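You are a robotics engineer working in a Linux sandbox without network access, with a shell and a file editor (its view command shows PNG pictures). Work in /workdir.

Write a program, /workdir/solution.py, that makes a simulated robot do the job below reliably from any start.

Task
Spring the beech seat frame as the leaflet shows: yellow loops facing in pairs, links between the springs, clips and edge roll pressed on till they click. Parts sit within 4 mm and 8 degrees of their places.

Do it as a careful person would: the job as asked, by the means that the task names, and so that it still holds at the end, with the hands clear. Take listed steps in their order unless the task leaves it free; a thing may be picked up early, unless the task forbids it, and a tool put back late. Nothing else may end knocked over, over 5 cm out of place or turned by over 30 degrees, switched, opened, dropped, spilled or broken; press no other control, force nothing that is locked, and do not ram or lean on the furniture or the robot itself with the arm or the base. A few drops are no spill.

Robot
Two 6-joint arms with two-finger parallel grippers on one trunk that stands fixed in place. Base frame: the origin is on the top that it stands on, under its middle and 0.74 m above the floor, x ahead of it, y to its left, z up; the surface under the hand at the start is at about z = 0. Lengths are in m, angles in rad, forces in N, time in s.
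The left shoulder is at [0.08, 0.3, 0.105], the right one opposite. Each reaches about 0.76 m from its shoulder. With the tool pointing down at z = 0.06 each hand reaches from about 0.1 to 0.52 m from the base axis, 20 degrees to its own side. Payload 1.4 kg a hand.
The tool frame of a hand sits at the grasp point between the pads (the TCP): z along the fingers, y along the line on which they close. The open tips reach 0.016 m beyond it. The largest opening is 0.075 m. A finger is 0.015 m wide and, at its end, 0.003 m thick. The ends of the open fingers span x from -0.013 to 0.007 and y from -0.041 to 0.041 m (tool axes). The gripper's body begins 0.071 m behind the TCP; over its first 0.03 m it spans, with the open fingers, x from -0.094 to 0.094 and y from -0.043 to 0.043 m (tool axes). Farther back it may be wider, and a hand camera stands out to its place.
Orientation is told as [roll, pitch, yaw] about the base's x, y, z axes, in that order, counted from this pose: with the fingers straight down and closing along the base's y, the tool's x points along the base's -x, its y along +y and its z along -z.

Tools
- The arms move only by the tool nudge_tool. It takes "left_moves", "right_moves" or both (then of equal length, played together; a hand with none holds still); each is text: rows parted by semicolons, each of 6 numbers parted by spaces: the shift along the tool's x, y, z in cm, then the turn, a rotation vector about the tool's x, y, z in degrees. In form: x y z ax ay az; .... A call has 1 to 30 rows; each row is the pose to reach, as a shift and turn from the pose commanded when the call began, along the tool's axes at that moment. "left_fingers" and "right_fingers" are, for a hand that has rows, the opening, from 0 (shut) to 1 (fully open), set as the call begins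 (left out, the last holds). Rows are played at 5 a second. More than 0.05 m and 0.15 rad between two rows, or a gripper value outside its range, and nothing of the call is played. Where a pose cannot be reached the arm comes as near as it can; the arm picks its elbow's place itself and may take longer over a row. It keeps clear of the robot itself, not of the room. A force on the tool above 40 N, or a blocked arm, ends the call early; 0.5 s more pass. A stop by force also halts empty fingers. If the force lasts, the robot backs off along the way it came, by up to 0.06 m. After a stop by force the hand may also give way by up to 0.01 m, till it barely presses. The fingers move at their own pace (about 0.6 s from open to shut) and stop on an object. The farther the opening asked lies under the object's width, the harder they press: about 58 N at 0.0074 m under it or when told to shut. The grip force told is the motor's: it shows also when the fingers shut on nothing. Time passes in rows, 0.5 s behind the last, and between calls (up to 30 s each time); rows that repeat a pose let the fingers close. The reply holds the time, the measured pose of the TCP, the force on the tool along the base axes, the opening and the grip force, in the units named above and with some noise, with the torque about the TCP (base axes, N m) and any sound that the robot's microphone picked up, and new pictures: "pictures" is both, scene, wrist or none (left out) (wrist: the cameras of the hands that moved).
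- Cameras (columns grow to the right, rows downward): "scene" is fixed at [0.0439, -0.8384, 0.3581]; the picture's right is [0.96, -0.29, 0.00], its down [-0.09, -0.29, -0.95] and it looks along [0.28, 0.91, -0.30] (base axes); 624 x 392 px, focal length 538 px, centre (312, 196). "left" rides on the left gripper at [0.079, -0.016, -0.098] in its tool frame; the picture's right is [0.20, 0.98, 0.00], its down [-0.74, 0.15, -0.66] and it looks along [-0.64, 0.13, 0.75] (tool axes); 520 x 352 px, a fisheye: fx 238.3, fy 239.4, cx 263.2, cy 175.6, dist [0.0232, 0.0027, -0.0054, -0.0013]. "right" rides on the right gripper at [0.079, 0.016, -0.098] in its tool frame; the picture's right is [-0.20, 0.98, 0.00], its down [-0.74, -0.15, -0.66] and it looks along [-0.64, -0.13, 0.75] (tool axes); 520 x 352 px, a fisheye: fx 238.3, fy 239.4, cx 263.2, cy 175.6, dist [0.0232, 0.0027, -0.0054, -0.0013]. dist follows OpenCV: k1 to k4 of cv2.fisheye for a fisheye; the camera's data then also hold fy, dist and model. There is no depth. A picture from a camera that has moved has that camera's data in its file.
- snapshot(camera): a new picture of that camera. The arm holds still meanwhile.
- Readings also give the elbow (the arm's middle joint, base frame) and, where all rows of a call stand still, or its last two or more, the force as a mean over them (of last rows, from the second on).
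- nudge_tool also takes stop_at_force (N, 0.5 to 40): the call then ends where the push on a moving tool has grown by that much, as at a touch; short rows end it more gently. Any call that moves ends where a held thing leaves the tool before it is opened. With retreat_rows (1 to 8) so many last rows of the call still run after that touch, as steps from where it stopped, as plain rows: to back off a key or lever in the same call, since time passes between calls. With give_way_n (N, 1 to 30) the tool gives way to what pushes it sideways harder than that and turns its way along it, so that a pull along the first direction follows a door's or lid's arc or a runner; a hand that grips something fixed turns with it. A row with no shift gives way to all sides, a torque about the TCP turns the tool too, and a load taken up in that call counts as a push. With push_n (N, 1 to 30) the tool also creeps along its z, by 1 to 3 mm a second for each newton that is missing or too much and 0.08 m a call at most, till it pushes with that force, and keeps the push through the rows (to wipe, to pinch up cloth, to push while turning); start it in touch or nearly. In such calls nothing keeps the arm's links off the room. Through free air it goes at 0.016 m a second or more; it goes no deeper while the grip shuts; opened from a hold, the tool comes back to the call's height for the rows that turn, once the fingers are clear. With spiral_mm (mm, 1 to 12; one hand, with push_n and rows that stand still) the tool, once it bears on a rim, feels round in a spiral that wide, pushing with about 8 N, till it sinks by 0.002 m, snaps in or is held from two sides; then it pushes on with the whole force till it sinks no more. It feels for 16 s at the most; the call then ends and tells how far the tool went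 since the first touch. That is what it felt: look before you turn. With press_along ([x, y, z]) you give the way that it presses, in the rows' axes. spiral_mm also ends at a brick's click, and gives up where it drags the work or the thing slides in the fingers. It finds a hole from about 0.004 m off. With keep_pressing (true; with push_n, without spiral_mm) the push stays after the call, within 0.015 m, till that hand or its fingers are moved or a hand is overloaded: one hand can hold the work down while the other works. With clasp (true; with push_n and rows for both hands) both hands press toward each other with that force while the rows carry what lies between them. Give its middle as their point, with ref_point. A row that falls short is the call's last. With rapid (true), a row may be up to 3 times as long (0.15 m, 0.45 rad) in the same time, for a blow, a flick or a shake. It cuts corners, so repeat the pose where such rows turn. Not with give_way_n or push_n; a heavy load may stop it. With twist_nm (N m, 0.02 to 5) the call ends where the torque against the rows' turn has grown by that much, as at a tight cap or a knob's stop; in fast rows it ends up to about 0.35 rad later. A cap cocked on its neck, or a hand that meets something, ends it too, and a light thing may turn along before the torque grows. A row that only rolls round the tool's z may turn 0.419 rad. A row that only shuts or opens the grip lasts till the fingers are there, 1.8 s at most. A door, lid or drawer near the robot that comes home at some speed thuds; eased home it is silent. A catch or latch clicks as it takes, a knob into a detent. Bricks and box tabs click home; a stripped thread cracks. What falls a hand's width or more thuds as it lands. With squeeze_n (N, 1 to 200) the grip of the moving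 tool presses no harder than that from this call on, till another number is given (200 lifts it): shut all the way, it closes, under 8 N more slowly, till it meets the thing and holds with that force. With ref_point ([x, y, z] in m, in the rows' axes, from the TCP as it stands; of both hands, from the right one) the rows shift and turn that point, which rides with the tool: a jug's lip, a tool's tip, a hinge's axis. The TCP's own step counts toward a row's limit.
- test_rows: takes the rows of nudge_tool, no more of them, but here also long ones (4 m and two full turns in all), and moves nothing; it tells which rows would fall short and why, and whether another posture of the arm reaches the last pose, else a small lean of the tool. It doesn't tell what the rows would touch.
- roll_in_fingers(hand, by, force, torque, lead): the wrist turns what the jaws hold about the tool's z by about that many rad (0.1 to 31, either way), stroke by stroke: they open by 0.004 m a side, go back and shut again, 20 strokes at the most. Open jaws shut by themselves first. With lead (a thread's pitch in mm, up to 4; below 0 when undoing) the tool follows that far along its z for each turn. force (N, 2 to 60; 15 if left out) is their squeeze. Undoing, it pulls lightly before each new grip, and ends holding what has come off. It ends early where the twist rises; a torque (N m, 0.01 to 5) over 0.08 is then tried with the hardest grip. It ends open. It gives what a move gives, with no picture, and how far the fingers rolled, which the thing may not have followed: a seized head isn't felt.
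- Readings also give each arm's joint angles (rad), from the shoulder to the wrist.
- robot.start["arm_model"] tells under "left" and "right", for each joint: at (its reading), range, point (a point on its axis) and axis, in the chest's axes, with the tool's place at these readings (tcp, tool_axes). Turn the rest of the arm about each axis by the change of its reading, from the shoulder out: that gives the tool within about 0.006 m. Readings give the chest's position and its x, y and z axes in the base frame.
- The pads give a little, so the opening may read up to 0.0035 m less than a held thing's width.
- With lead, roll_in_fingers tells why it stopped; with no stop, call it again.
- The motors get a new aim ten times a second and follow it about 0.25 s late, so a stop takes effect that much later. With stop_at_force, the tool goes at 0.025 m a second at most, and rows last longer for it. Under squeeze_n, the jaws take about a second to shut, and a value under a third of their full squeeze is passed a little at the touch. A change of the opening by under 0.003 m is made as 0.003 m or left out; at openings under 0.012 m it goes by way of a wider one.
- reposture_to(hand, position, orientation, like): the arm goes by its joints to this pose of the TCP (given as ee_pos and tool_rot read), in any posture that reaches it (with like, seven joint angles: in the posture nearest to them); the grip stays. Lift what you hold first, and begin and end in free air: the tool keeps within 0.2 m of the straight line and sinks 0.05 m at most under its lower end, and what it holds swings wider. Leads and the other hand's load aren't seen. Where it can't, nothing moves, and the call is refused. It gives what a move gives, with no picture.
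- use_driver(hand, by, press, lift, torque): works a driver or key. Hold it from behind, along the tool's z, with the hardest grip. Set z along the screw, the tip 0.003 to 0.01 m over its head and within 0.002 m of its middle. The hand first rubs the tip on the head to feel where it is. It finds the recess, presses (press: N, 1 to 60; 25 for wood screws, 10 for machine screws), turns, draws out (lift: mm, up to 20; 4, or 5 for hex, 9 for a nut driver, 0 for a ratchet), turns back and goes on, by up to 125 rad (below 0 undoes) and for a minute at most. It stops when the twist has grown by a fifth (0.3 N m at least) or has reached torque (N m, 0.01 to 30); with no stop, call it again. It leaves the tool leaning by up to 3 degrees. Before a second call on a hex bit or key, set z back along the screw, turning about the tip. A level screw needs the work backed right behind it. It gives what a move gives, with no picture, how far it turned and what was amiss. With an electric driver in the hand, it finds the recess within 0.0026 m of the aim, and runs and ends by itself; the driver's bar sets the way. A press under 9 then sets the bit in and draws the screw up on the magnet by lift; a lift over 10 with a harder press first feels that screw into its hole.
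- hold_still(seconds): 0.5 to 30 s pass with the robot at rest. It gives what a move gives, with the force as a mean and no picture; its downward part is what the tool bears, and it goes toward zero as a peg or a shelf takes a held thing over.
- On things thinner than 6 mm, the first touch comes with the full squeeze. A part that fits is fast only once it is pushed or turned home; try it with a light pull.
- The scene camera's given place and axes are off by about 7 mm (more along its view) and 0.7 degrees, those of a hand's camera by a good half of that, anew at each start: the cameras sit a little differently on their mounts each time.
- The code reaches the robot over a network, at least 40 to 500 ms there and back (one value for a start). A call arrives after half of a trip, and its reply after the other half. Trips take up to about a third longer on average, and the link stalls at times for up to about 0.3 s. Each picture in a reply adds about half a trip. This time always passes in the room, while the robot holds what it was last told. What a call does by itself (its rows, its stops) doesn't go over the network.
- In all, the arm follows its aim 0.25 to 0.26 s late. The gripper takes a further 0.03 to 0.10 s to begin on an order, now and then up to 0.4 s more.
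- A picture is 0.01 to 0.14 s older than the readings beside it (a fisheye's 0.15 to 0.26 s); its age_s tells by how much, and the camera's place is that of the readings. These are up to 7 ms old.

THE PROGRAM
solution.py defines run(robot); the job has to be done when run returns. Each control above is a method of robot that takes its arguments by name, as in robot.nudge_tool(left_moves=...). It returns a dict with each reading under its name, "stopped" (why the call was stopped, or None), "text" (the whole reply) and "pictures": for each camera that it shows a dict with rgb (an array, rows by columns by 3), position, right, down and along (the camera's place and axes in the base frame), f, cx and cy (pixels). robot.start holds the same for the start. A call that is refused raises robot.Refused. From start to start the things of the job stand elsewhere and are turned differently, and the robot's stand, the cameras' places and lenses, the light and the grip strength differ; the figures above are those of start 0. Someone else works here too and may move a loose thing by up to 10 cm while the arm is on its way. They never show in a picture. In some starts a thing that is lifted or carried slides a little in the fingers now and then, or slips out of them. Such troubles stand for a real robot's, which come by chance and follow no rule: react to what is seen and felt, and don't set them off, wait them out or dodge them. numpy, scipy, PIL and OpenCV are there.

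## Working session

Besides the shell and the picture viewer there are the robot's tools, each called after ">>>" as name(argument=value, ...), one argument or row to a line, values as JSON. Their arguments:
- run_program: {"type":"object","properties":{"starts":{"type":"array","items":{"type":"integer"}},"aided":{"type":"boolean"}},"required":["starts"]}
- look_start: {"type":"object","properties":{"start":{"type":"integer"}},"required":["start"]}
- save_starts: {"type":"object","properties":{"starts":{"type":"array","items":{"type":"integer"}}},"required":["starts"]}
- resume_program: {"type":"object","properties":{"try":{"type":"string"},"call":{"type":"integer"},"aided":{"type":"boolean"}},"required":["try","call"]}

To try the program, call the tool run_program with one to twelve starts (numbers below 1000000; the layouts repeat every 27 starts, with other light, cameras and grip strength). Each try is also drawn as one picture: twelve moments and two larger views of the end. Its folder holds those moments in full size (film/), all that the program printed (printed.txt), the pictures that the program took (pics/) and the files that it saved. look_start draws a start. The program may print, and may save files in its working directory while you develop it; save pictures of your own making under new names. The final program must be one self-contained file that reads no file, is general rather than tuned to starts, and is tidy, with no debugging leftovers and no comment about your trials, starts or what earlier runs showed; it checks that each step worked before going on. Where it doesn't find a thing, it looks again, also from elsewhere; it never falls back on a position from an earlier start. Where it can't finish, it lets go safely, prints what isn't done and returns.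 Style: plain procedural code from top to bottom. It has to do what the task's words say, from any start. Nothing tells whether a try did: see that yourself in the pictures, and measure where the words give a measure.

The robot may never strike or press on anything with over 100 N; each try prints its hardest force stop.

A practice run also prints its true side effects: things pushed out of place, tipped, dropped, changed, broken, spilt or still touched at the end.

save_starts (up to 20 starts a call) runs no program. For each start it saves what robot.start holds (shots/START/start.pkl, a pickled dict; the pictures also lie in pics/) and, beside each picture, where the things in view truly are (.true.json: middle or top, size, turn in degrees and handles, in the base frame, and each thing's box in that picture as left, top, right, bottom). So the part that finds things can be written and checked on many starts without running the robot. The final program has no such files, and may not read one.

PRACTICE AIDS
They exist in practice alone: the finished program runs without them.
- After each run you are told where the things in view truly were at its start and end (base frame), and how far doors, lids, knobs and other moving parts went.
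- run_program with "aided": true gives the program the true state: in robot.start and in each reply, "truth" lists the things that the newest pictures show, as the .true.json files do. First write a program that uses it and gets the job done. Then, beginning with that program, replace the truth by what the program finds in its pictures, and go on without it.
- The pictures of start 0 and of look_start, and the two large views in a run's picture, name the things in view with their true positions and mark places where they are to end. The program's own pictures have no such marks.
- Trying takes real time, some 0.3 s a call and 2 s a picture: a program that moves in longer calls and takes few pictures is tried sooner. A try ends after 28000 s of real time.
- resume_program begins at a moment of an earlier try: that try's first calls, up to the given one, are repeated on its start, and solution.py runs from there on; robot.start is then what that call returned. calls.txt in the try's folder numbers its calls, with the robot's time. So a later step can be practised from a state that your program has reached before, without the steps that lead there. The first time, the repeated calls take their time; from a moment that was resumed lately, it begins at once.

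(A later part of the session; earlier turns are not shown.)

```bash
cd /workdir; cat src/a_geom.py src/e_plan.py src/f_move.py
```

```text
import cv2
import numpy as np
from scipy.optimize import linear_sum_assignment
from scipy.spatial.transform import Rotation

# ---------------------------------------------------------------- poses

SIDES = ('left', 'right')
UP = np.array([0.0, 0.0, 1.0])


def shift(x=0.0, y=0.0, z=0.0):
    pose = np.eye(4)
    pose[:3, 3] = x, y, z
    return pose


def turn(axis, angle):
    """Rotation about axis 0, 1 or 2."""
    pose = np.eye(4)
    i, j = (axis + 1) % 3, (axis + 2) % 3
    pose[i, i] = pose[j, j] = np.cos(angle)
    pose[j, i] = np.sin(angle)
    pose[i, j] = -pose[j, i]
    return pose


def flat(x, y, yaw, z=0.0):
    return shift(x, y, z) @ turn(2, yaw)


def inv(pose):
    out = np.eye(4)
    out[:3, :3] = pose[:3, :3].T
    out[:3, 3] = -pose[:3, :3].T @ pose[:3, 3]
    return out


def from_vector(v):
    """Pose from a shift and a rotation vector."""
    pose = shift(*v[:3])
    pose[:3, :3] = cv2.Rodrigues(np.array(v[3:], float))[0]
    return pose


def to_vector(pose):
    return np.r_[pose[:3, 3], Rotation.from_matrix(pose[:3, :3]).as_rotvec()]


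def apply(pose, points):
    return points @ pose[:3, :3].T + pose[:3, 3]


def yaw_of(pose):
    return np.arctan2(pose[1, 0], pose[0, 0])


def wrap(angle, period=2 * np.pi):
    return (angle + period / 2) % period - period / 2


def length(v):
    return np.linalg.norm(v, axis=-1)


def unit(v):
    return v / np.maximum(length(v), 1e-12)[..., None]


# ---------------------------------------------------------------- arm kinematics

MIRROR = {'left': -1, 'right': 1}
BASE = {'left': np.array([0.06, 0.3, 0.105]), 'right': np.array([0.06, -0.3, 0.105])}
JOINT_LOW = np.array([-2.583, -1.536, 0.035, -1.536, 0.035, -2.059])
JOINT_HIGH = np.array([3.019, 2.059, 3.054, 1.536, 3.107, 2.059])
UPPER_ARM, FOREARM, ELBOW_BEND = 0.264, np.hypot(0.245, 0.06), np.arctan2(0.06, 0.245)
WRIST_TO_TCP = np.array([0.044, 0.0, 0.166])
TOOL_DOWN = np.diag([-1.0, 1.0, -1.0, 1.0])


def chain(side, q):
    """Point and axis of each joint, and the pose of the TCP."""
    m = MIRROR[side]
    steps = ((BASE[side], 2, m, q[0]), ((0.02, 0, 0), 1, 1, q[1]), ((0, 0, UPPER_ARM), 1, 1, q[2]),
             ((-0.06, 0, 0.245), 1, 1, q[3]), ((0, 0, 0.074), 0, m, q[4] - np.pi / 2), ((0, 0, 0), 2, m, q[5]))
    pose, points, axes = np.eye(4), [], []
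    for offset, axis, sign, angle in steps:
        pose = pose @ shift(*offset) @ turn(axis, sign * angle)
        points.append(pose[:3, 3])
        axes.append(sign * pose[:3, axis])
    return np.array(points), np.array(axes), pose @ shift(*WRIST_TO_TCP)


def forward(side, q):
    return chain(side, q)[2]


def jacobian(side, q):
    points, axes, tcp = chain(side, q)
    return np.c_[np.cross(axes, tcp[:3, 3] - points), axes].T


def inverse(side, tcp):
    """Joint angles for one TCP pose or a stack of them; the elbow comes out straight where the arm is too short."""
    m = MIRROR[side]
    x, y, z = np.moveaxis(tcp[..., :3, 3] - tcp[..., :3, :3] @ WRIST_TO_TCP - BASE[side], -1, 0)
    heading = np.arctan2(y, x)
    cos, sin = np.cos(heading)[..., None], np.sin(heading)[..., None]
    radial, across = cos * tcp[..., 0, :3] + sin * tcp[..., 1, :3], cos * tcp[..., 1, :3] - sin * tcp[..., 0, :3]
    pitch = np.arctan2(radial[..., 2], tcp[..., 2, 2]) % (2 * np.pi)
    out, up = np.hypot(x, y) - 0.02 - 0.074 * np.sin(pitch), z - 0.074 * np.cos(pitch)
    bend = np.arccos(np.clip((out ** 2 + up ** 2 - UPPER_ARM ** 2 - FOREARM ** 2) / (2 * UPPER_ARM * FOREARM), -1, 1))
    shoulder = np.arctan2(out, up) - np.arctan2(FOREARM * np.sin(bend), UPPER_ARM + FOREARM * np.cos(bend))
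    elbow = bend + ELBOW_BEND
    return np.stack([m * heading, shoulder, elbow, pitch - shoulder - elbow,
                     np.pi / 2 - m * np.arcsin(np.clip(across[..., 2], -1, 1)),
                     m * np.arctan2(across[..., 0], across[..., 1])], axis=-1)


def margin(q):
    """How far postures are from the joint stops and from the stretched elbow (rad)."""
    return np.minimum(np.minimum(q - JOINT_LOW, JOINT_HIGH - q).min(-1), q[..., 2] - ELBOW_BEND - 0.2)


# ---------------------------------------------------------------- choosing arm and grasp

HOVER, NEVER = 0.035, 100.0
HAND = np.r_[border(0.096, 0.045, -0.068), border(0.104, 0.045, -0.1), border(0.04, 0.077, -0.06) - (0.032, 0, 0)]
TRUNK = [ring(0, 0, 0.6, 0.06)] + [piece + BASE[side] * (1, 1, 0) for side in SIDES for piece in
                                   (box(-0.04, 0.04, -0.102, 0.102, 0, 0.055), ring(0, 0, 0.17, 0.056), ring(0, 0, 0.6, 0.045))]


def opening_for(width):
    return min(width + 0.014, 0.075)


def finger_points(width):
    """Points on the outer edges of both fingers."""
    levels = np.array([0.0158, 0.012, 0.006, 0, -0.01, -0.025, -0.04])
    front, _, outer, back, heel = (np.interp(-levels, -FINGER[:, 0], column) for column in FINGER.T[1:])
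    return np.concatenate([np.c_[x, side * (width / 2 + y), levels] for side in (-1, 1) for x, y in ((front, outer), (back, heel))])


def grasps_of(shape):
    """The ways to hold a part: the tool's pose on it, the width held, and a penalty."""
    grasps, own = [], relief([(shape, shift(0.4))])
    for place, width, penalty in shape['grips']:
        for half in (0, np.pi):
            for lean in np.radians(np.arange(-40, 46, 5)):
                tool = place @ turn(2, half) @ turn(1, -lean) @ TOOL_DOWN @ shift(0.001, 0, -0.009)
                tool[2, 3] += place[2, 3] + shape['tips'] - apply(tool, finger_points(width))[:, 2].min()
                if clearance(own, shift(0.4) @ tool, HAND) > -0.005:
                    grasps.append(dict(tool=tool, width=width, penalty=penalty + (lean / 0.6) ** 2))
    return grasps


def to_cells(points):
    return (points[..., :2] - MAP_CORNER) / CELL


def solids(shape):
    return shape['pieces'] if 'pieces' in shape else [shape['line'][k:k + 5] + WIRE * UP for k in range(0, 196, 4)]


def footprint(shape, spare):
    """Points that cover the underside of a shape and a little more."""
    corners = np.concatenate(solids(shape))
    return np.concatenate([border(*(np.abs(corners[:, :2]).max(0) + spare) * scale, corners[:, 2].min(), 60) for scale in (1, 0.6, 0.2)])


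def relief(things):
    """Height map of these things and of the robot's trunk."""
    heights = np.zeros(MAP_POINTS.shape[:2], np.float32)
    pieces = [apply(pose, corners) for shape, pose in things for corners in solids(shape)]
    for corners in sorted(pieces + TRUNK, key=lambda corners: corners[:, 2].max()):
        cv2.fillConvexPoly(heights, cv2.convexHull(np.round(to_cells(corners)).astype(np.int32)), corners[:, 2].max())
    return cv2.dilate(heights, np.ones((3, 3), np.uint8))


def height_under(heights, points):
    cells = np.clip(np.round(to_cells(points)).astype(int), 0, np.array(heights.shape[::-1]) - 1)
    return heights[cells[..., 1], cells[..., 0]]


def clearance(heights, poses, points):
    """For each pose, the least height of its points over a map."""
    points = points @ poses[..., :3, :3].swapaxes(-1, -2) + poses[..., None, :3, 3]
    return (points[..., 2] - height_under(heights, points)).min(-1)


def effort(poses, grasps, heights):
    """How awkward each grasp is at each of a part's poses, as an array by arm, pose and grasp."""
    costs = np.zeros((2, len(poses), len(grasps)))
    for k, grasp in enumerate(grasps):
        tools = np.array(poses) @ grasp['tool']
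        hand = np.r_[HAND, finger_points(opening_for(grasp['width']))]
        room = clearance(heights, tools, hand)
        costs[:, :, k] = (grasp['penalty'] + NEVER * (room < 0.001) + ramp(clearance(heights, tools, HAND), 0.012, 0)
                          + 3 * ramp(clearance(WORLD['unknown'], tools, hand), 0, -0.03))
        for arm, side in enumerate(SIDES):
            spare = np.minimum(margin(joints_for(side, tools)), margin(joints_for(side, shift(z=HOVER) @ tools)) + 0.03)
            costs[arm, :, k] += NEVER * (spare < 0.07) + ramp(spare, 0.3, 0.07)
    return costs


def alike(shape, pose):
    """The poses in which a part looks the same."""
    return [pose @ turn(2, yaw) for yaw in np.arange(0, 6, shape['period'])]


def free_places(shape, heights):
    """Poses on the bare table where a part could be set down."""
    poses = np.array([flat(*place) for place in RANDOM.uniform((0.1, -0.7, -np.pi), (0.55, 0.7, np.pi), (4000, 3))])
    return poses[clearance(np.maximum(heights, WORLD['unknown']), poses, footprint(shape, 0.02) * (1, 1, 0)) >= 0][:400]


# ---------------------------------------------------------------- moving

SESSION = dict(clicks=0)
SHAKE = np.array([5, 13, -10, 8, 8, 7]) * 1e-3  # how far friction holds each joint behind its aim
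FADE = (2, 1.7, 1.4, 1.2, 1, 0.8, 0.6, 0)
STIFFNESS = np.array([80, 80, 80, 10, 10, 10])
CARRY = 0.125


def read_pose(reply, side):
    pose = shift(*reply[side + '_ee_pos'])
    pose[:3, :3] = Rotation.from_euler('xyz', reply[side + '_tool_rot']).as_matrix()
    return pose @ TOOL_DOWN


def listen(reply):
    """Keep count of the parts that have been heard to snap in and not to pop out again."""
    sounds = str(reply.get('heard', ''))
    SESSION['clicks'] += sounds.count('snap') - sounds.count('pop')
    return reply


def note(reply):
    SESSION['reply'] = listen(reply)
    for side, arm in ARMS.items():
        arm.update(q=inverse(side, read_pose(reply, side)), width=reply[side + '_grip_width'])
    return reply


def tool_now(side):
    return true_tool(side, ARMS[side]['q'])


def anchor(side):
    """Order the present posture outright, so that the arm's aim is known again."""
    pose = forward(side, ARMS[side]['q']) @ TOOL_DOWN
    try:
        reply = SESSION['robot'].reposture_to(hand=side, position=list(pose[:3, 3]), like=SESSION['reply'][side + '_joint angles'],
                                              orientation=list(Rotation.from_matrix(pose[:3, :3]).as_euler('xyz')))
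    except SESSION['robot'].Refused:
        return
    ARMS[side].update(command=ARMS[side]['q'], adrift=False)
    note(reply)


def rows_needed(poses, step):
    steps = np.array([to_vector(inv(a) @ b) for a, b in zip(poses, poses[1:])])
    return max(1, int(np.ceil(len(steps) * max(length(steps[:, :3]).max(), length(steps[:, 3:]).max() / 3) / step)))


def play(side, commands, opening=None, **options):
    """Send joint aims as rows; False where the robot cut the move short."""
    arm, rows = ARMS[side], []
    for before, after in zip([arm['command'], *commands], commands):
        count = rows_needed([forward(side, q) for q in np.linspace(before, after, 3)], 0.047)
        rows += list(np.linspace(before, after, count + 1)[1:])
    if opening is not None:
        options[side + '_fingers'] = opening / 0.075
    for part in np.array_split(rows, (len(rows) + 29) // 30):
        start = inv(forward(side, arm['command']))
        moves = [to_vector(start @ forward(side, q)) * np.repeat([100, 180 / np.pi], 3) for q in part]
        options[side + '_moves'] = '; '.join(' '.join(f'{number:.4f}' for number in move) for move in moves)
        try:
            reply = note(SESSION['robot'].nudge_tool(**options))
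        except SESSION['robot'].Refused:
            return False
        arm['command'] = part[-1]
        if reply['stopped'] or 'out of reach' in reply['text']:
            arm.update(command=arm['q'], adrift=True)
            return False
    return True


def follow(side, path, shaken, fade=FADE, **options):
    """Run through postures. The aims of the last ones swing to and fro, and then ever less, which frees the joints of their friction."""
    sizes = np.r_[np.zeros(len(path) - shaken), np.full(shaken, 2), fade]
    swings = np.outer(sizes * (-1.0) ** np.arange(len(sizes), 0, -1), SHAKE)
    aims = np.array([*path, *[path[-1]] * len(fade)]) - ARMS[side]['sag'] + swings
    return play(side, np.clip(aims, JOINT_LOW, JOINT_HIGH), **options)


def line(side, start, goal, step):
    """Postures along a straight line."""
    change, count = to_vector(inv(start) @ goal), rows_needed([start, goal], step)
    return list(joints_for(side, np.array([start @ from_vector(change * (k + 1) / count) for k in range(count)])))


def slide(side, *goals, step=0.004, **options):
    """Move the tool exactly along straight lines."""
    path = [q for start, goal in zip([tool_now(side), *goals], goals) for q in line(side, start, goal, step)]
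    return follow(side, path, len(path), **options)


def lift(side, height=HOVER):
    return slide(side, shift(z=height) @ tool_now(side), step=0.007, fade=(0,))


def learn_sag(side, goal):
    """Take part of the miss at a pose in free air for the arm's sag."""
    ARMS[side]['sag'] = np.clip(ARMS[side]['sag'] + 0.35 * (ARMS[side]['q'] - joints_for(side, goal)), -0.008, 0.008)


def to_polar(side, pose):
    """Heading, radius and height about the arm's base, then the tool's roll, pitch and yaw from that heading."""
    x, y = pose[:2, 3] - BASE[side][:2]
    roll, pitch, yaw = Rotation.from_matrix((pose @ TOOL_DOWN)[:3, :3]).as_euler('xyz')
    return np.array([np.arctan2(y, x), np.hypot(x, y), pose[2, 3], roll, pitch, wrap(yaw - np.arctan2(y, x))])


def from_polar(side, polar):
    heading, radius, height, roll, pitch, yaw = polar
    return flat(*BASE[side][:2], heading) @ flat(radius, 0, yaw, height) @ turn(1, pitch) @ turn(0, roll) @ TOOL_DOWN


def posture_near(side, polar):
    """Joint readings for a polar pose, drawn in where the arm is too short."""
    for less in np.arange(0, 0.3, 0.005):
        q = joints_for(side, from_polar(side, polar - less * np.eye(6)[1]))
        if q[2] > ELBOW_BEND + 0.22:
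            break
    return np.clip(q, JOINT_LOW + 0.03, JOINT_HIGH - 0.03)


def swing(side, ends, height, radii):
    """Postures between two polar poses, leg by leg: rise, draw in, swing round, reach out and come down."""
    high = [np.r_[end[:2], max(end[2], height), end[3:]] for end in ends]
    drawn = [np.r_[end[0], np.clip(end[1], *radii), end[2:]] for end in high]
    corners = [ends[0], high[0], *(drawn if length((ends[0] - ends[1])[[0, 5]]) > 0.15 else ()), high[1], ends[1]]
    legs = []
    for before, after in zip(corners, corners[1:]):
        count = rows_needed([from_polar(side, polar) for polar in np.linspace(before, after, 5)], 0.04 if legs else 0.025)
        legs.append([posture_near(side, polar) for polar in np.linspace(before, after, count + 1)[1:]])
    return legs


def clearest_swing(side, goal):
    """The plainest way to a pose on which the hand and its load keep clear of everything."""
    held = held_by(side)
    heights = np.maximum(heights_without(held), WORLD['unknown'])
    points = np.r_[HAND, finger_points(0.05), apply(held['pose'], footprint(held['shape'], 0.012)) if held else HAND]
    ends, ways = [to_polar(side, tool_now(side)), to_polar(side, goal)], []
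    for height in (CARRY, CARRY + 0.06, CARRY + 0.13):
        for radii in ((0.22, 0.33), (0.4, 0.46), (0.18, 0.2)):
            legs = swing(side, ends, height, radii)
            room = clearance(heights, np.array([true_tool(side, q) for leg in legs[1:-1] for q in leg]), points)
            ways.append((np.sum(ramp(room, 0.025, -0.03) - 3 * np.minimum(room, 0)) + 0.2 * len(ways), legs))
            if room.min() > 0.025:
                log('swing', len(ways)) if len(ways) > 1 else None  # dev
                return legs
    log('swing tight', np.round([way[0] for way in ways], 1))  # dev
    return min(ways, key=lambda way: way[0])[1]


def travel(side, goal, exact=False, **options):
    """Go to a pose over the top of everything; False where the robot cut the move short."""
    legs = clearest_swing(side, goal)
    if ARMS[side]['adrift']:
        if not follow(side, legs.pop(0), 0, (0,)):
            return False
        anchor(side)
    return follow(side, [q for leg in legs for q in leg], 0, FADE if exact else (0,), **options)


def set_fingers(side, opening):
    return play(side, [ARMS[side]['command']] * 5, opening)


def park(side):
    if to_polar(side, tool_now(side))[0] * MIRROR[side] > -0.8:
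        travel(side, from_polar(side, (-MIRROR[side], 0.22, 0.16, 0, 0, 0)))


def take_turn(side):
    """Get the other arm out of this one's way."""
    park(SIDES[1 - SIDES.index(side)])


def pushing(side, q, point):
    """How far the joints' aims must lead for the hand to push down on a point with one newton."""
    wrench = np.r_[-UP, np.cross(point - true_tool(side, q)[:3, 3], -UP)]
    return jacobian(side, q).T @ wrench / STIFFNESS


def look(side):
    picture, arm = listen(SESSION['robot'].snapshot(camera=side))['pictures'][side], ARMS[side]
    arm['q'] = inverse(side, camera_pose(picture) @ inv(arm['nominal']))
    view = aim(dict(make_view(picture, None), side=side, q=arm['q']))
    view['blind'] = blind_spot(view, view['tool'], arm['width'])
    return view
```

```bash
cd /workdir; cat src/h_handle.py src/z_main.py
```

```text
# ---------------------------------------------------------------- handling one part

PAD = shift(0, 0, 0.009)
OVER_ALL = 0.064
FEELERS = (0, 0, 0, 0, 0.002, -0.002, 0.0045, -0.0045, 0.007, -0.007)
PRESSES = (22, 29, 35)


def holds(side, grasp):
    return -0.0045 < ARMS[side]['width'] - grasp['width'] < 0.002


def check_hold(part, view, sunk=False):
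    """Bring the held part's pose in the hand up to date, also where it has slid. A clip's pins don't show once they have sunk."""
    shape, tool = CLIP_BODY if sunk and part['shape'] is CLIP else part['shape'], view['tool']
    tilt = 0.05 if shape is SPRING else 0.008
    firm = fit([view], shape, tool @ part['gripped'], (0.0015, 0.0005, 0.0007, tilt, 0.02, 0.008), reaches=NARROW, about=tool @ PAD)
    slid = fit([view], shape, tool @ part['gripped'], (0.004, 0.0007, 0.004, 2 * tilt, 0.1, 0.015), reaches=(16, *WIDE), about=tool @ PAD)
    log('held', *[(round(float(f['share']), 2), int(f['seen']), (to_vector(inv(tool @ PAD) @ f['pose'] @ inv(part['gripped']) @ PAD) * 1e3).round(1).tolist()) for f in (firm, slid)][:1 + (slid['share'] > firm['share'] + 0.1)])  # dev
    if slid['share'] > max(firm['share'] + 0.2, 0.55) and slid['seen'] > firm['seen'] + 14:
        log('SLID')  # dev
        part['pose'] = part['gripped'] = inv(tool) @ slid['pose']
    elif firm['share'] > 0.4:
        part['pose'] = inv(tool) @ firm['pose']


def let_go(side, grasp):
    set_fingers(side, min(grasp['width'] + 0.009, 0.075))
    lift(side)
    ARMS[side]['adrift'] = True


def grip(part, side, grasp, skew=0.0):
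    """Shut the fingers on a part, which turns square between them where they come askew; False where it isn't to be had that way."""
    planned, approach, opening = where(part), turn(2, skew) @ grasp['tool'], opening_for(grasp['width'] + 0.025 * abs(skew))
    hover = shift(z=HOVER) @ planned @ approach
    if not travel(side, hover, True, opening=opening):
        return False
    learn_sag(side, hover)
    pose = relocate(part, look(side))
    if pose is None or apart(pose, planned) > 0.012 or abs(yaw_of(inv(planned) @ pose)) > 0.2:
        return False
    arrived = slide(side, shift(z=0.02) @ pose @ approach, pose @ approach, step=0.005)
    off = to_vector(inv(PAD) @ inv(tool_now(side)) @ pose @ approach @ PAD)
    if not arrived or length(off[:3]) > 0.006:
        log('BLOCKED', (off * 1e3).round(1))  # dev
        lift(side)
        return False
    set_fingers(side, 0)
    log('GRIP', part['shape']['name'], side, 'off', (off * 1e3).round(1), 'width', ARMS[side]['width'])  # dev
    if not holds(side, grasp):
        set_fingers(side, opening)
        lift(side)
        return False
    gripped = PAD @ from_vector(off * (1, 0, 1, 0, 1, 0)) @ inv(PAD) @ inv(grasp['tool'])
    part.update(rest=side, pose=gripped, gripped=gripped)
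    return True


def misfit(shape, pose, target):
    """How far the part's ends stand from their places: sideways, and in height."""
    points = np.concatenate(solids(shape))
    ends = points[np.r_[points[:, :2].argmin(0), points[:, :2].argmax(0)]] * 0.7
    gaps = apply(pose, ends) - apply(target, ends)
    return length(gaps[:, :2]).max(), np.abs(gaps[:, 2]).max()


def in_seat(part, seat):
    """Whether a part lies in a seat; one that has pins or holes can only lie there or far off."""
    gaps = [misfit(part['shape'], part['pose'], pose) for pose in alike(part['shape'], seat)]
    return part['rest'] == 'frame' and min(max(gap) for gap in gaps) < (0.006 if part['shape']['clicks'] else 0.003)


def insert(part, grasp, rest, seat):
    """Lower the held part into a seat on the frame or the board. Where it catches on the rim, aim off by the miss and feel for it."""
    shape, side = part['shape'], part['rest']
    entry, lowest = shape['entry'], np.concatenate(solids(shape))[:, 2].min()
    feelers, hovering = list(FEELERS if shape is ROLL else FEELERS[:6]), None
    for _ in range(len(feelers) + 4):
        target = base_pose(rest) @ seat
        if hovering is None or apart(target, hovering) > 0.015:
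            hovering, aimed, lead = target, None, np.zeros(2)
            hover = shift(z=OVER_ALL - target[2, 3] - lowest) @ target @ inv(part['pose'])
            if effort([target], [grasp], heights_without(part))[SIDES.index(side)].min() > NEVER or not travel(side, hover, True):
                return False
            learn_sag(side, hover)
        if not holds(side, grasp):
            return False
        view = look(side)
        base = sight_base(rest, view)
        if base is None:
            hovering = None
            if not find_base(rest):
                return False
            take_turn(side)
            continue
        target = base @ seat
        check_hold(part, view, where(part)[2, 3] < target[2, 3] + entry - 0.002)
        depth = target[2, 3] + entry - where(part)[2, 3]
        log('ALIGN depth %.1f' % (depth * 1e3), (to_vector(inv(target) @ where(part)) * 1e3).round(1), (lead * 1e3).round(1))  # dev
        if aimed is not None:
            goal = min((target, aimed @ target), key=lambda pose: misfit(shape, where(part), pose)[0])
            if depth > min(0.004, 0.62 * entry) and misfit(shape, where(part), goal)[0] < 0.0035:
                return entry < 0.008 or slide(side, goal @ inv(part['pose']), step=0.003)
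            lead = np.clip(lead + 0.6 * (aimed @ target - where(part))[:2, 3], -0.004, 0.004)
        if not feelers:
            break
        if apart(target, hovering) <= 0.015:
            aimed = shift(*feelers.pop(0) * unit(view['tool'][:3, 0] * (1, 1, 0)))
            goal = shift(*lead) @ aimed @ target @ inv(part['pose'])
            rise = [shift(z=depth + 0.004) @ tool_now(side)] * int(depth > -0.003)
            slide(side, *rise, shift(z=entry + 0.004) @ goal, shift(z=max(entry - 0.008, -0.001)) @ goal, step=0.003)
    lift(side)
    return False


def press(side, clicks):
    """Push the held part straight down, ever harder until more than so many clicks have been heard, and ease off where it has got to."""
    arm, force = ARMS[side], 0
    start, lead = arm['command'], pushing(side, arm['q'], (tool_now(side) @ PAD)[:3, 3])
    for harder in PRESSES:
        if SESSION['clicks'] > clicks:
            break
        if not play(side, start + np.outer([*np.arange(harder, force, -4)[::-1], harder, harder], lead)):
            return anchor(side)
        log('PRESS', harder, SESSION['reply'].get(side + '_mean force'), 'z', round(tool_now(side)[2, 3] * 1e3, 1))  # dev
        force = harder
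    play(side, np.linspace(arm['command'], arm['q'] - arm['sag'] + lead, 4)[1:])
    log('EASED', SESSION['reply'].get(side + '_force'), 'z', round(tool_now(side)[2, 3] * 1e3, 1))  # dev


def release(part, grasp, rest):
    """Leave the held part on the frame, the board or the table."""
    side, pose = part['rest'], where(part)
    part.update(rest=rest, pose=level(pose) if rest == 'table' else inv(base_pose(rest)) @ pose)
    let_go(side, grasp)
    if rest == 'frame':
        doubt_frame(0.0007, 0.004)


def lay_down(part, grasp, place):
    side, lowest = part['rest'], np.concatenate(solids(part['shape']))[:, 2].min()
    if not travel(side, shift(z=0.04 - lowest) @ place @ inv(part['pose'])) or not holds(side, grasp):
        return False
    check_hold(part, look(side))
    slide(side, shift(z=-0.0005 - lowest) @ place @ inv(part['pose']), step=0.005)
    if holds(side, grasp):
        release(part, grasp, 'table')
    return part['rest'] == 'table'


# ---------------------------------------------------------------- the job

SKEWS = (0, -0.2, 0.2, -0.4, 0.4)


def stops_for(part, heights):
    """Where a part can wait for another grasp: a clip in a free seat or slot, anything else on the table."""
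    if part['shape'] is not CLIP:
        return [('table', pose) for pose in free_places(part['shape'], heights)]
    places = [('frame', seat) for shape, seats in STEPS if shape is CLIP for seat in seats] + [('board', slot) for slot in SLOTS]
    return [(rest, pose) for rest, place in places for pose in alike(CLIP, place)
            if all(apart(where(clip), base_pose(rest) @ place) > 0.035 for clip in parts_of(CLIP))]


def route(part, grasps, heights, seat, stops=()):
    """The best way to bring a part to a seat: directly, or else the first leg by way of one of the stops."""
    ends = [('frame', pose) for pose in alike(part['shape'], seat)]
    places = ends + list(stops)
    skews = np.array(SKEWS if part['shape'] is LINK and part['rest'] == 'table' else SKEWS[:1])
    costs = effort([where(part) @ turn(2, skew) for skew in skews] + [base_pose(rest) @ pose for rest, pose in places], grasps, heights)
    picks, costs = costs[:, :len(skews)], costs[:, len(skews):]
    picks += np.abs(skews)[:, None] * [8 if grasp['width'] < 0.03 else 8 * NEVER for grasp in grasps]
    total = costs + (picks.min(1) + part.get('shunned', 0))[:, None]
    onward = (costs[:, len(ends):] + costs[:, :len(ends)].min(1, keepdims=True)).min((0, 2))
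    total[:, len(ends):] += 2.5 + onward[:, None]
    arm, place, grasp = np.unravel_index(np.argmin(total), total.shape)
    return dict(cost=total.min(), side=SIDES[arm], grasp=grasps[grasp], skew=skews[picks[arm, :, grasp].argmin()],
                place=places[place], direct=place < len(ends))


def next_move(shape, seats):
    """Which part goes to which of these seats next, and how, or None. One that is on its way comes first, then the most awkward."""
    parts, grasps = [part for part in parts_of(shape) if 'seat' not in part], grasps_of(shape)
    maps = [heights_without(part) for part in parts]
    ways = [[route(part, grasps, heights, seat) for seat in seats] for part, heights in zip(parts, maps)]
    costs = np.reshape([min(way['cost'], 6) - 20 * (seat is part.get('bound')) for part, row in zip(parts, ways)
                        for way, seat in zip(row, seats)], (len(parts), len(seats)))
    for k, n in sorted(zip(*linear_sum_assignment(costs)), key=lambda pair: (costs[pair] > -10, -costs[pair])):
        way = ways[k][n]
        if way['cost'] > (NEVER if 'bound' in parts[k] else 3):
            way = route(parts[k], grasps, maps[k], seats[n], stops_for(parts[k], maps[k]))
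        if way['cost'] < NEVER:
            return parts[k], seats[n], way
    return None


def shun(part, side, grasp):
    """Make a grasp that has failed, and those much like it, less attractive."""
    grasps = grasps_of(part['shape'])
    alike_ones = [length(to_vector(inv(grasp['tool']) @ other['tool']) * (15, 15, 15, 1, 1, 1)) < 0.3 for other in grasps]
    part['shunned'] = part.get('shunned', np.zeros((2, len(grasps)))) + np.outer([side == arm for arm in SIDES], alike_ones)


def set_down(part, grasp, rest, pose):
    if rest == 'table':
        return lay_down(part, grasp, pose)
    if insert(part, grasp, rest, pose):
        release(part, grasp, rest)
    return part['rest'] == rest


def put_aside(part, grasp):
    """Get a part out of the hand that couldn't be brought where it should go. One that has slipped out is searched for."""
    side, heights = part['rest'], heights_without(part)
    for stops in (stops_for(part, heights), [('table', pose) for pose in free_places(part['shape'], heights)]):
        costs = effort([base_pose(rest) @ pose for rest, pose in stops], [grasp], heights)[SIDES.index(side), :, 0] if stops else []
        for k in np.argsort(costs)[:2]:
            if holds(side, grasp) and costs[k] < NEVER and set_down(part, grasp, *stops[k]):
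                return
    log('LOST', part['shape']['name'], where(part)[:3, 3], ARMS[side]['width'])  # dev
    last = where(part)
    if holds(side, grasp):
        slide(side, shift(z=-clearance(heights, last, footprint(part['shape'], 0))) @ tool_now(side), step=0.005)
    forget(part)
    let_go(side, grasp)
    if part['shape'] is not CLIP:
        search(part['shape'], level(last))


def hardship(shape, seats, frames, heights):
    """For each pose of the frame, how awkward the worst of these seats is to get at."""
    costs = effort([frame @ pose for frame in frames for seat in seats for pose in alike(shape, seat)], grasps_of(shape), heights)
    return costs.min((0, 2)).reshape(len(frames), len(seats), -1).min(2).max(1)


def draw_frame(shape, seats):
    """Where the hands can hardly get at these seats, draw the frame a little way over the table by a side rail."""
    now, grasps = frame_pose(), grasps_of(FRAME)
    others = relief([(BOARD, WORLD['board'])] + [(part['shape'], where(part)) for part in PARTS if part['rest'] != 'frame'])
    worst = hardship(shape, seats, [now], heights_without(None))[0]
    if worst < 5:
        return
    steps = np.r_[ring(0, 0, 0, 0.04), ring(0, 0, 0, 0.075)]
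    places = np.array([shift(*step) @ now for step in steps])
    costs = effort(places, grasps, others) + effort([now], grasps, heights_without(None))
    costs += (3 * hardship(shape, seats, places, others) + 100 * (length(steps) - 0.04)
              + NEVER * (clearance(np.maximum(others, WORLD['unknown']), places, footprint(FRAME, 0)) < 0))[:, None]
    arm, place, grasp = np.unravel_index(np.argmin(costs), costs.shape)
    side, frame = SIDES[arm], dict(shape=FRAME, pose=np.eye(4), rest='frame')
    log('DRAW FRAME', worst, side, costs.min(), (places[place] - now)[:2, 3])  # dev
    if costs.min() < min(3 * worst, NEVER):
        take_turn(side)
        if grip(frame, side, grasps[grasp]):
            slide(side, places[place] @ inv(frame['pose']))
            BELIEF['mean'][-3:-1] = where(frame)[:2, 3]
            doubt_frame(0.01, 0.1)
            let_go(side, grasps[grasp])
            find_base('frame')


def advance(part, seat, way):
    """Bring a part into a seat, or a stage nearer to it."""
    shape, side, grasp, (rest, pose) = part['shape'], way['side'], way['grasp'], way['place']
    log('=====', shape['name'], side, 'cost %.1f' % way['cost'], way['direct'], 'width', grasp['width'], 'lean %.0f' % np.degrees(np.arcsin(-grasp['tool'][2, 0])), 'at', (grasp['tool'] @ PAD)[:2, 3].round(2), to_vector(where(part))[[0, 1, 5]].round(3), seat[:2, 3], 'SKEW' * bool(way['skew']))  # dev
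    take_turn(side)
    seated = way['direct'] and in_seat(part, seat)
    if not grip(part, side, grasp, way['skew']):
        log('GRIP FAILED')  # dev
        return shun(part, side, grasp)
    part['bound'] = seat
    if not seated:
        lift(side)
    clicks = SESSION['clicks']
    if not (seated or (insert if way['direct'] else set_down)(part, grasp, rest, pose)):
        log('PLACING FAILED')  # dev
        shun(part, side, grasp)
        return put_aside(part, grasp)
    if way['direct']:
        if shape['clicks']:
            press(side, clicks)
        release(part, grasp, 'frame')
        if shape['clicks'] and SESSION['clicks'] > clicks:
            part.update(seat=seat, pose=pose)
        elif relocate(part, look(side)) is not None and in_seat(part, seat) and (seated or not shape['clicks']):
            part.update(seat=seat)
        else:
            log('NOT HOME')  # dev
            shun(part, side, grasp)


def open_seats(seats):
    return [seat for seat in seats if not any(part.get('seat') is seat for part in PARTS)]


def review(shape, rest):
    """Look over the parts of a shape on the board or on the frame; one that has been knocked out of its seat is to be done again."""
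    sight = find_base(rest)
    for part in parts_of(shape) if sight else ():
        if part['rest'] == rest and refit(part, *sight) is not None and 'seat' in part and not in_seat(part, part['seat']):
            log('REOPENED', shape['name'], part['seat'][:2, 3])  # dev
            del part['seat']


def pressed_parts():
    return [part for part in PARTS if 'seat' in part and part['shape']['clicks']]


def press_again():
    """While a click is missing or one was heard to come undone, press the clips and the roll once more, one by one."""
    for part in pressed_parts()[::-1]:
        for _ in range(2 * (SESSION['clicks'] < len(pressed_parts()))):
            way = route(part, grasps_of(part['shape']), heights_without(part), part['seat'])
            side, grasp = way['side'], way['grasp']
            log('AGAIN', part['seat'][:2, 3], side, way['cost'])  # dev
            take_turn(side)
            if way['cost'] < NEVER and grip(part, side, grasp):
                press(side, SESSION['clicks'])
                release(part, grasp, 'frame')
                break
            shun(part, side, grasp)


def fill(shape, seats):
    """Do one step of the leaflet; False where it can't be finished."""
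    if not open_seats(seats):
        return True
    if shape is CLIP:
        review(CLIP, 'board')
    elif len(parts_of(shape)) < shape['count']:
        search(shape, where(parts_of(shape)[0]) if parts_of(shape) else frame_pose())
    stuck = 0
    for attempt in range(2 * len(seats) + 8):
        if not open_seats(seats) or stuck == 3:
            break
        if attempt == 0 or stuck:
            draw_frame(shape, open_seats(seats))
        for part in loose(shape):
            part['sure'] &= shape is not ROLL and not stuck
        make_sure(shape)
        move = next_move(shape, open_seats(seats))
        stuck = 0 if move else stuck + 1
        if move:
            advance(*move)
        else:  # dev
            log('STUCK')  # dev
    return not open_seats(seats)


def run(robot):
    SESSION['robot'] = robot
    note(robot.start)
    for side in SIDES:
        find_mount(side, robot.start['pictures'][side])
        anchor(side)
    views = survey()
    map_obstacles(views)
    if calibrate(views):
        take_stock(views)
        for count, (shape, seats) in enumerate(STEPS, 1):
            if not fill(shape, seats):
                break
            if shape is not CLIP:
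                review(SPRING if shape is SPRING else LINK, 'frame')
            if shape['clicks']:
                press_again()
            if not all(fill(*step) for step in STEPS[:count]):
                break
    for side in SIDES:
        park(side)
    for shape, seats in STEPS:
        for seat in open_seats(seats):
            print(f"Not done: the {shape['name']} at x = {seat[0, 3]:.3f}, y = {seat[1, 3]:.3f} on the frame.")
    if SESSION['clicks'] < len(pressed_parts()):
        print('Not done: a clip or the edge roll is in its place but has not been heard to click.')
```

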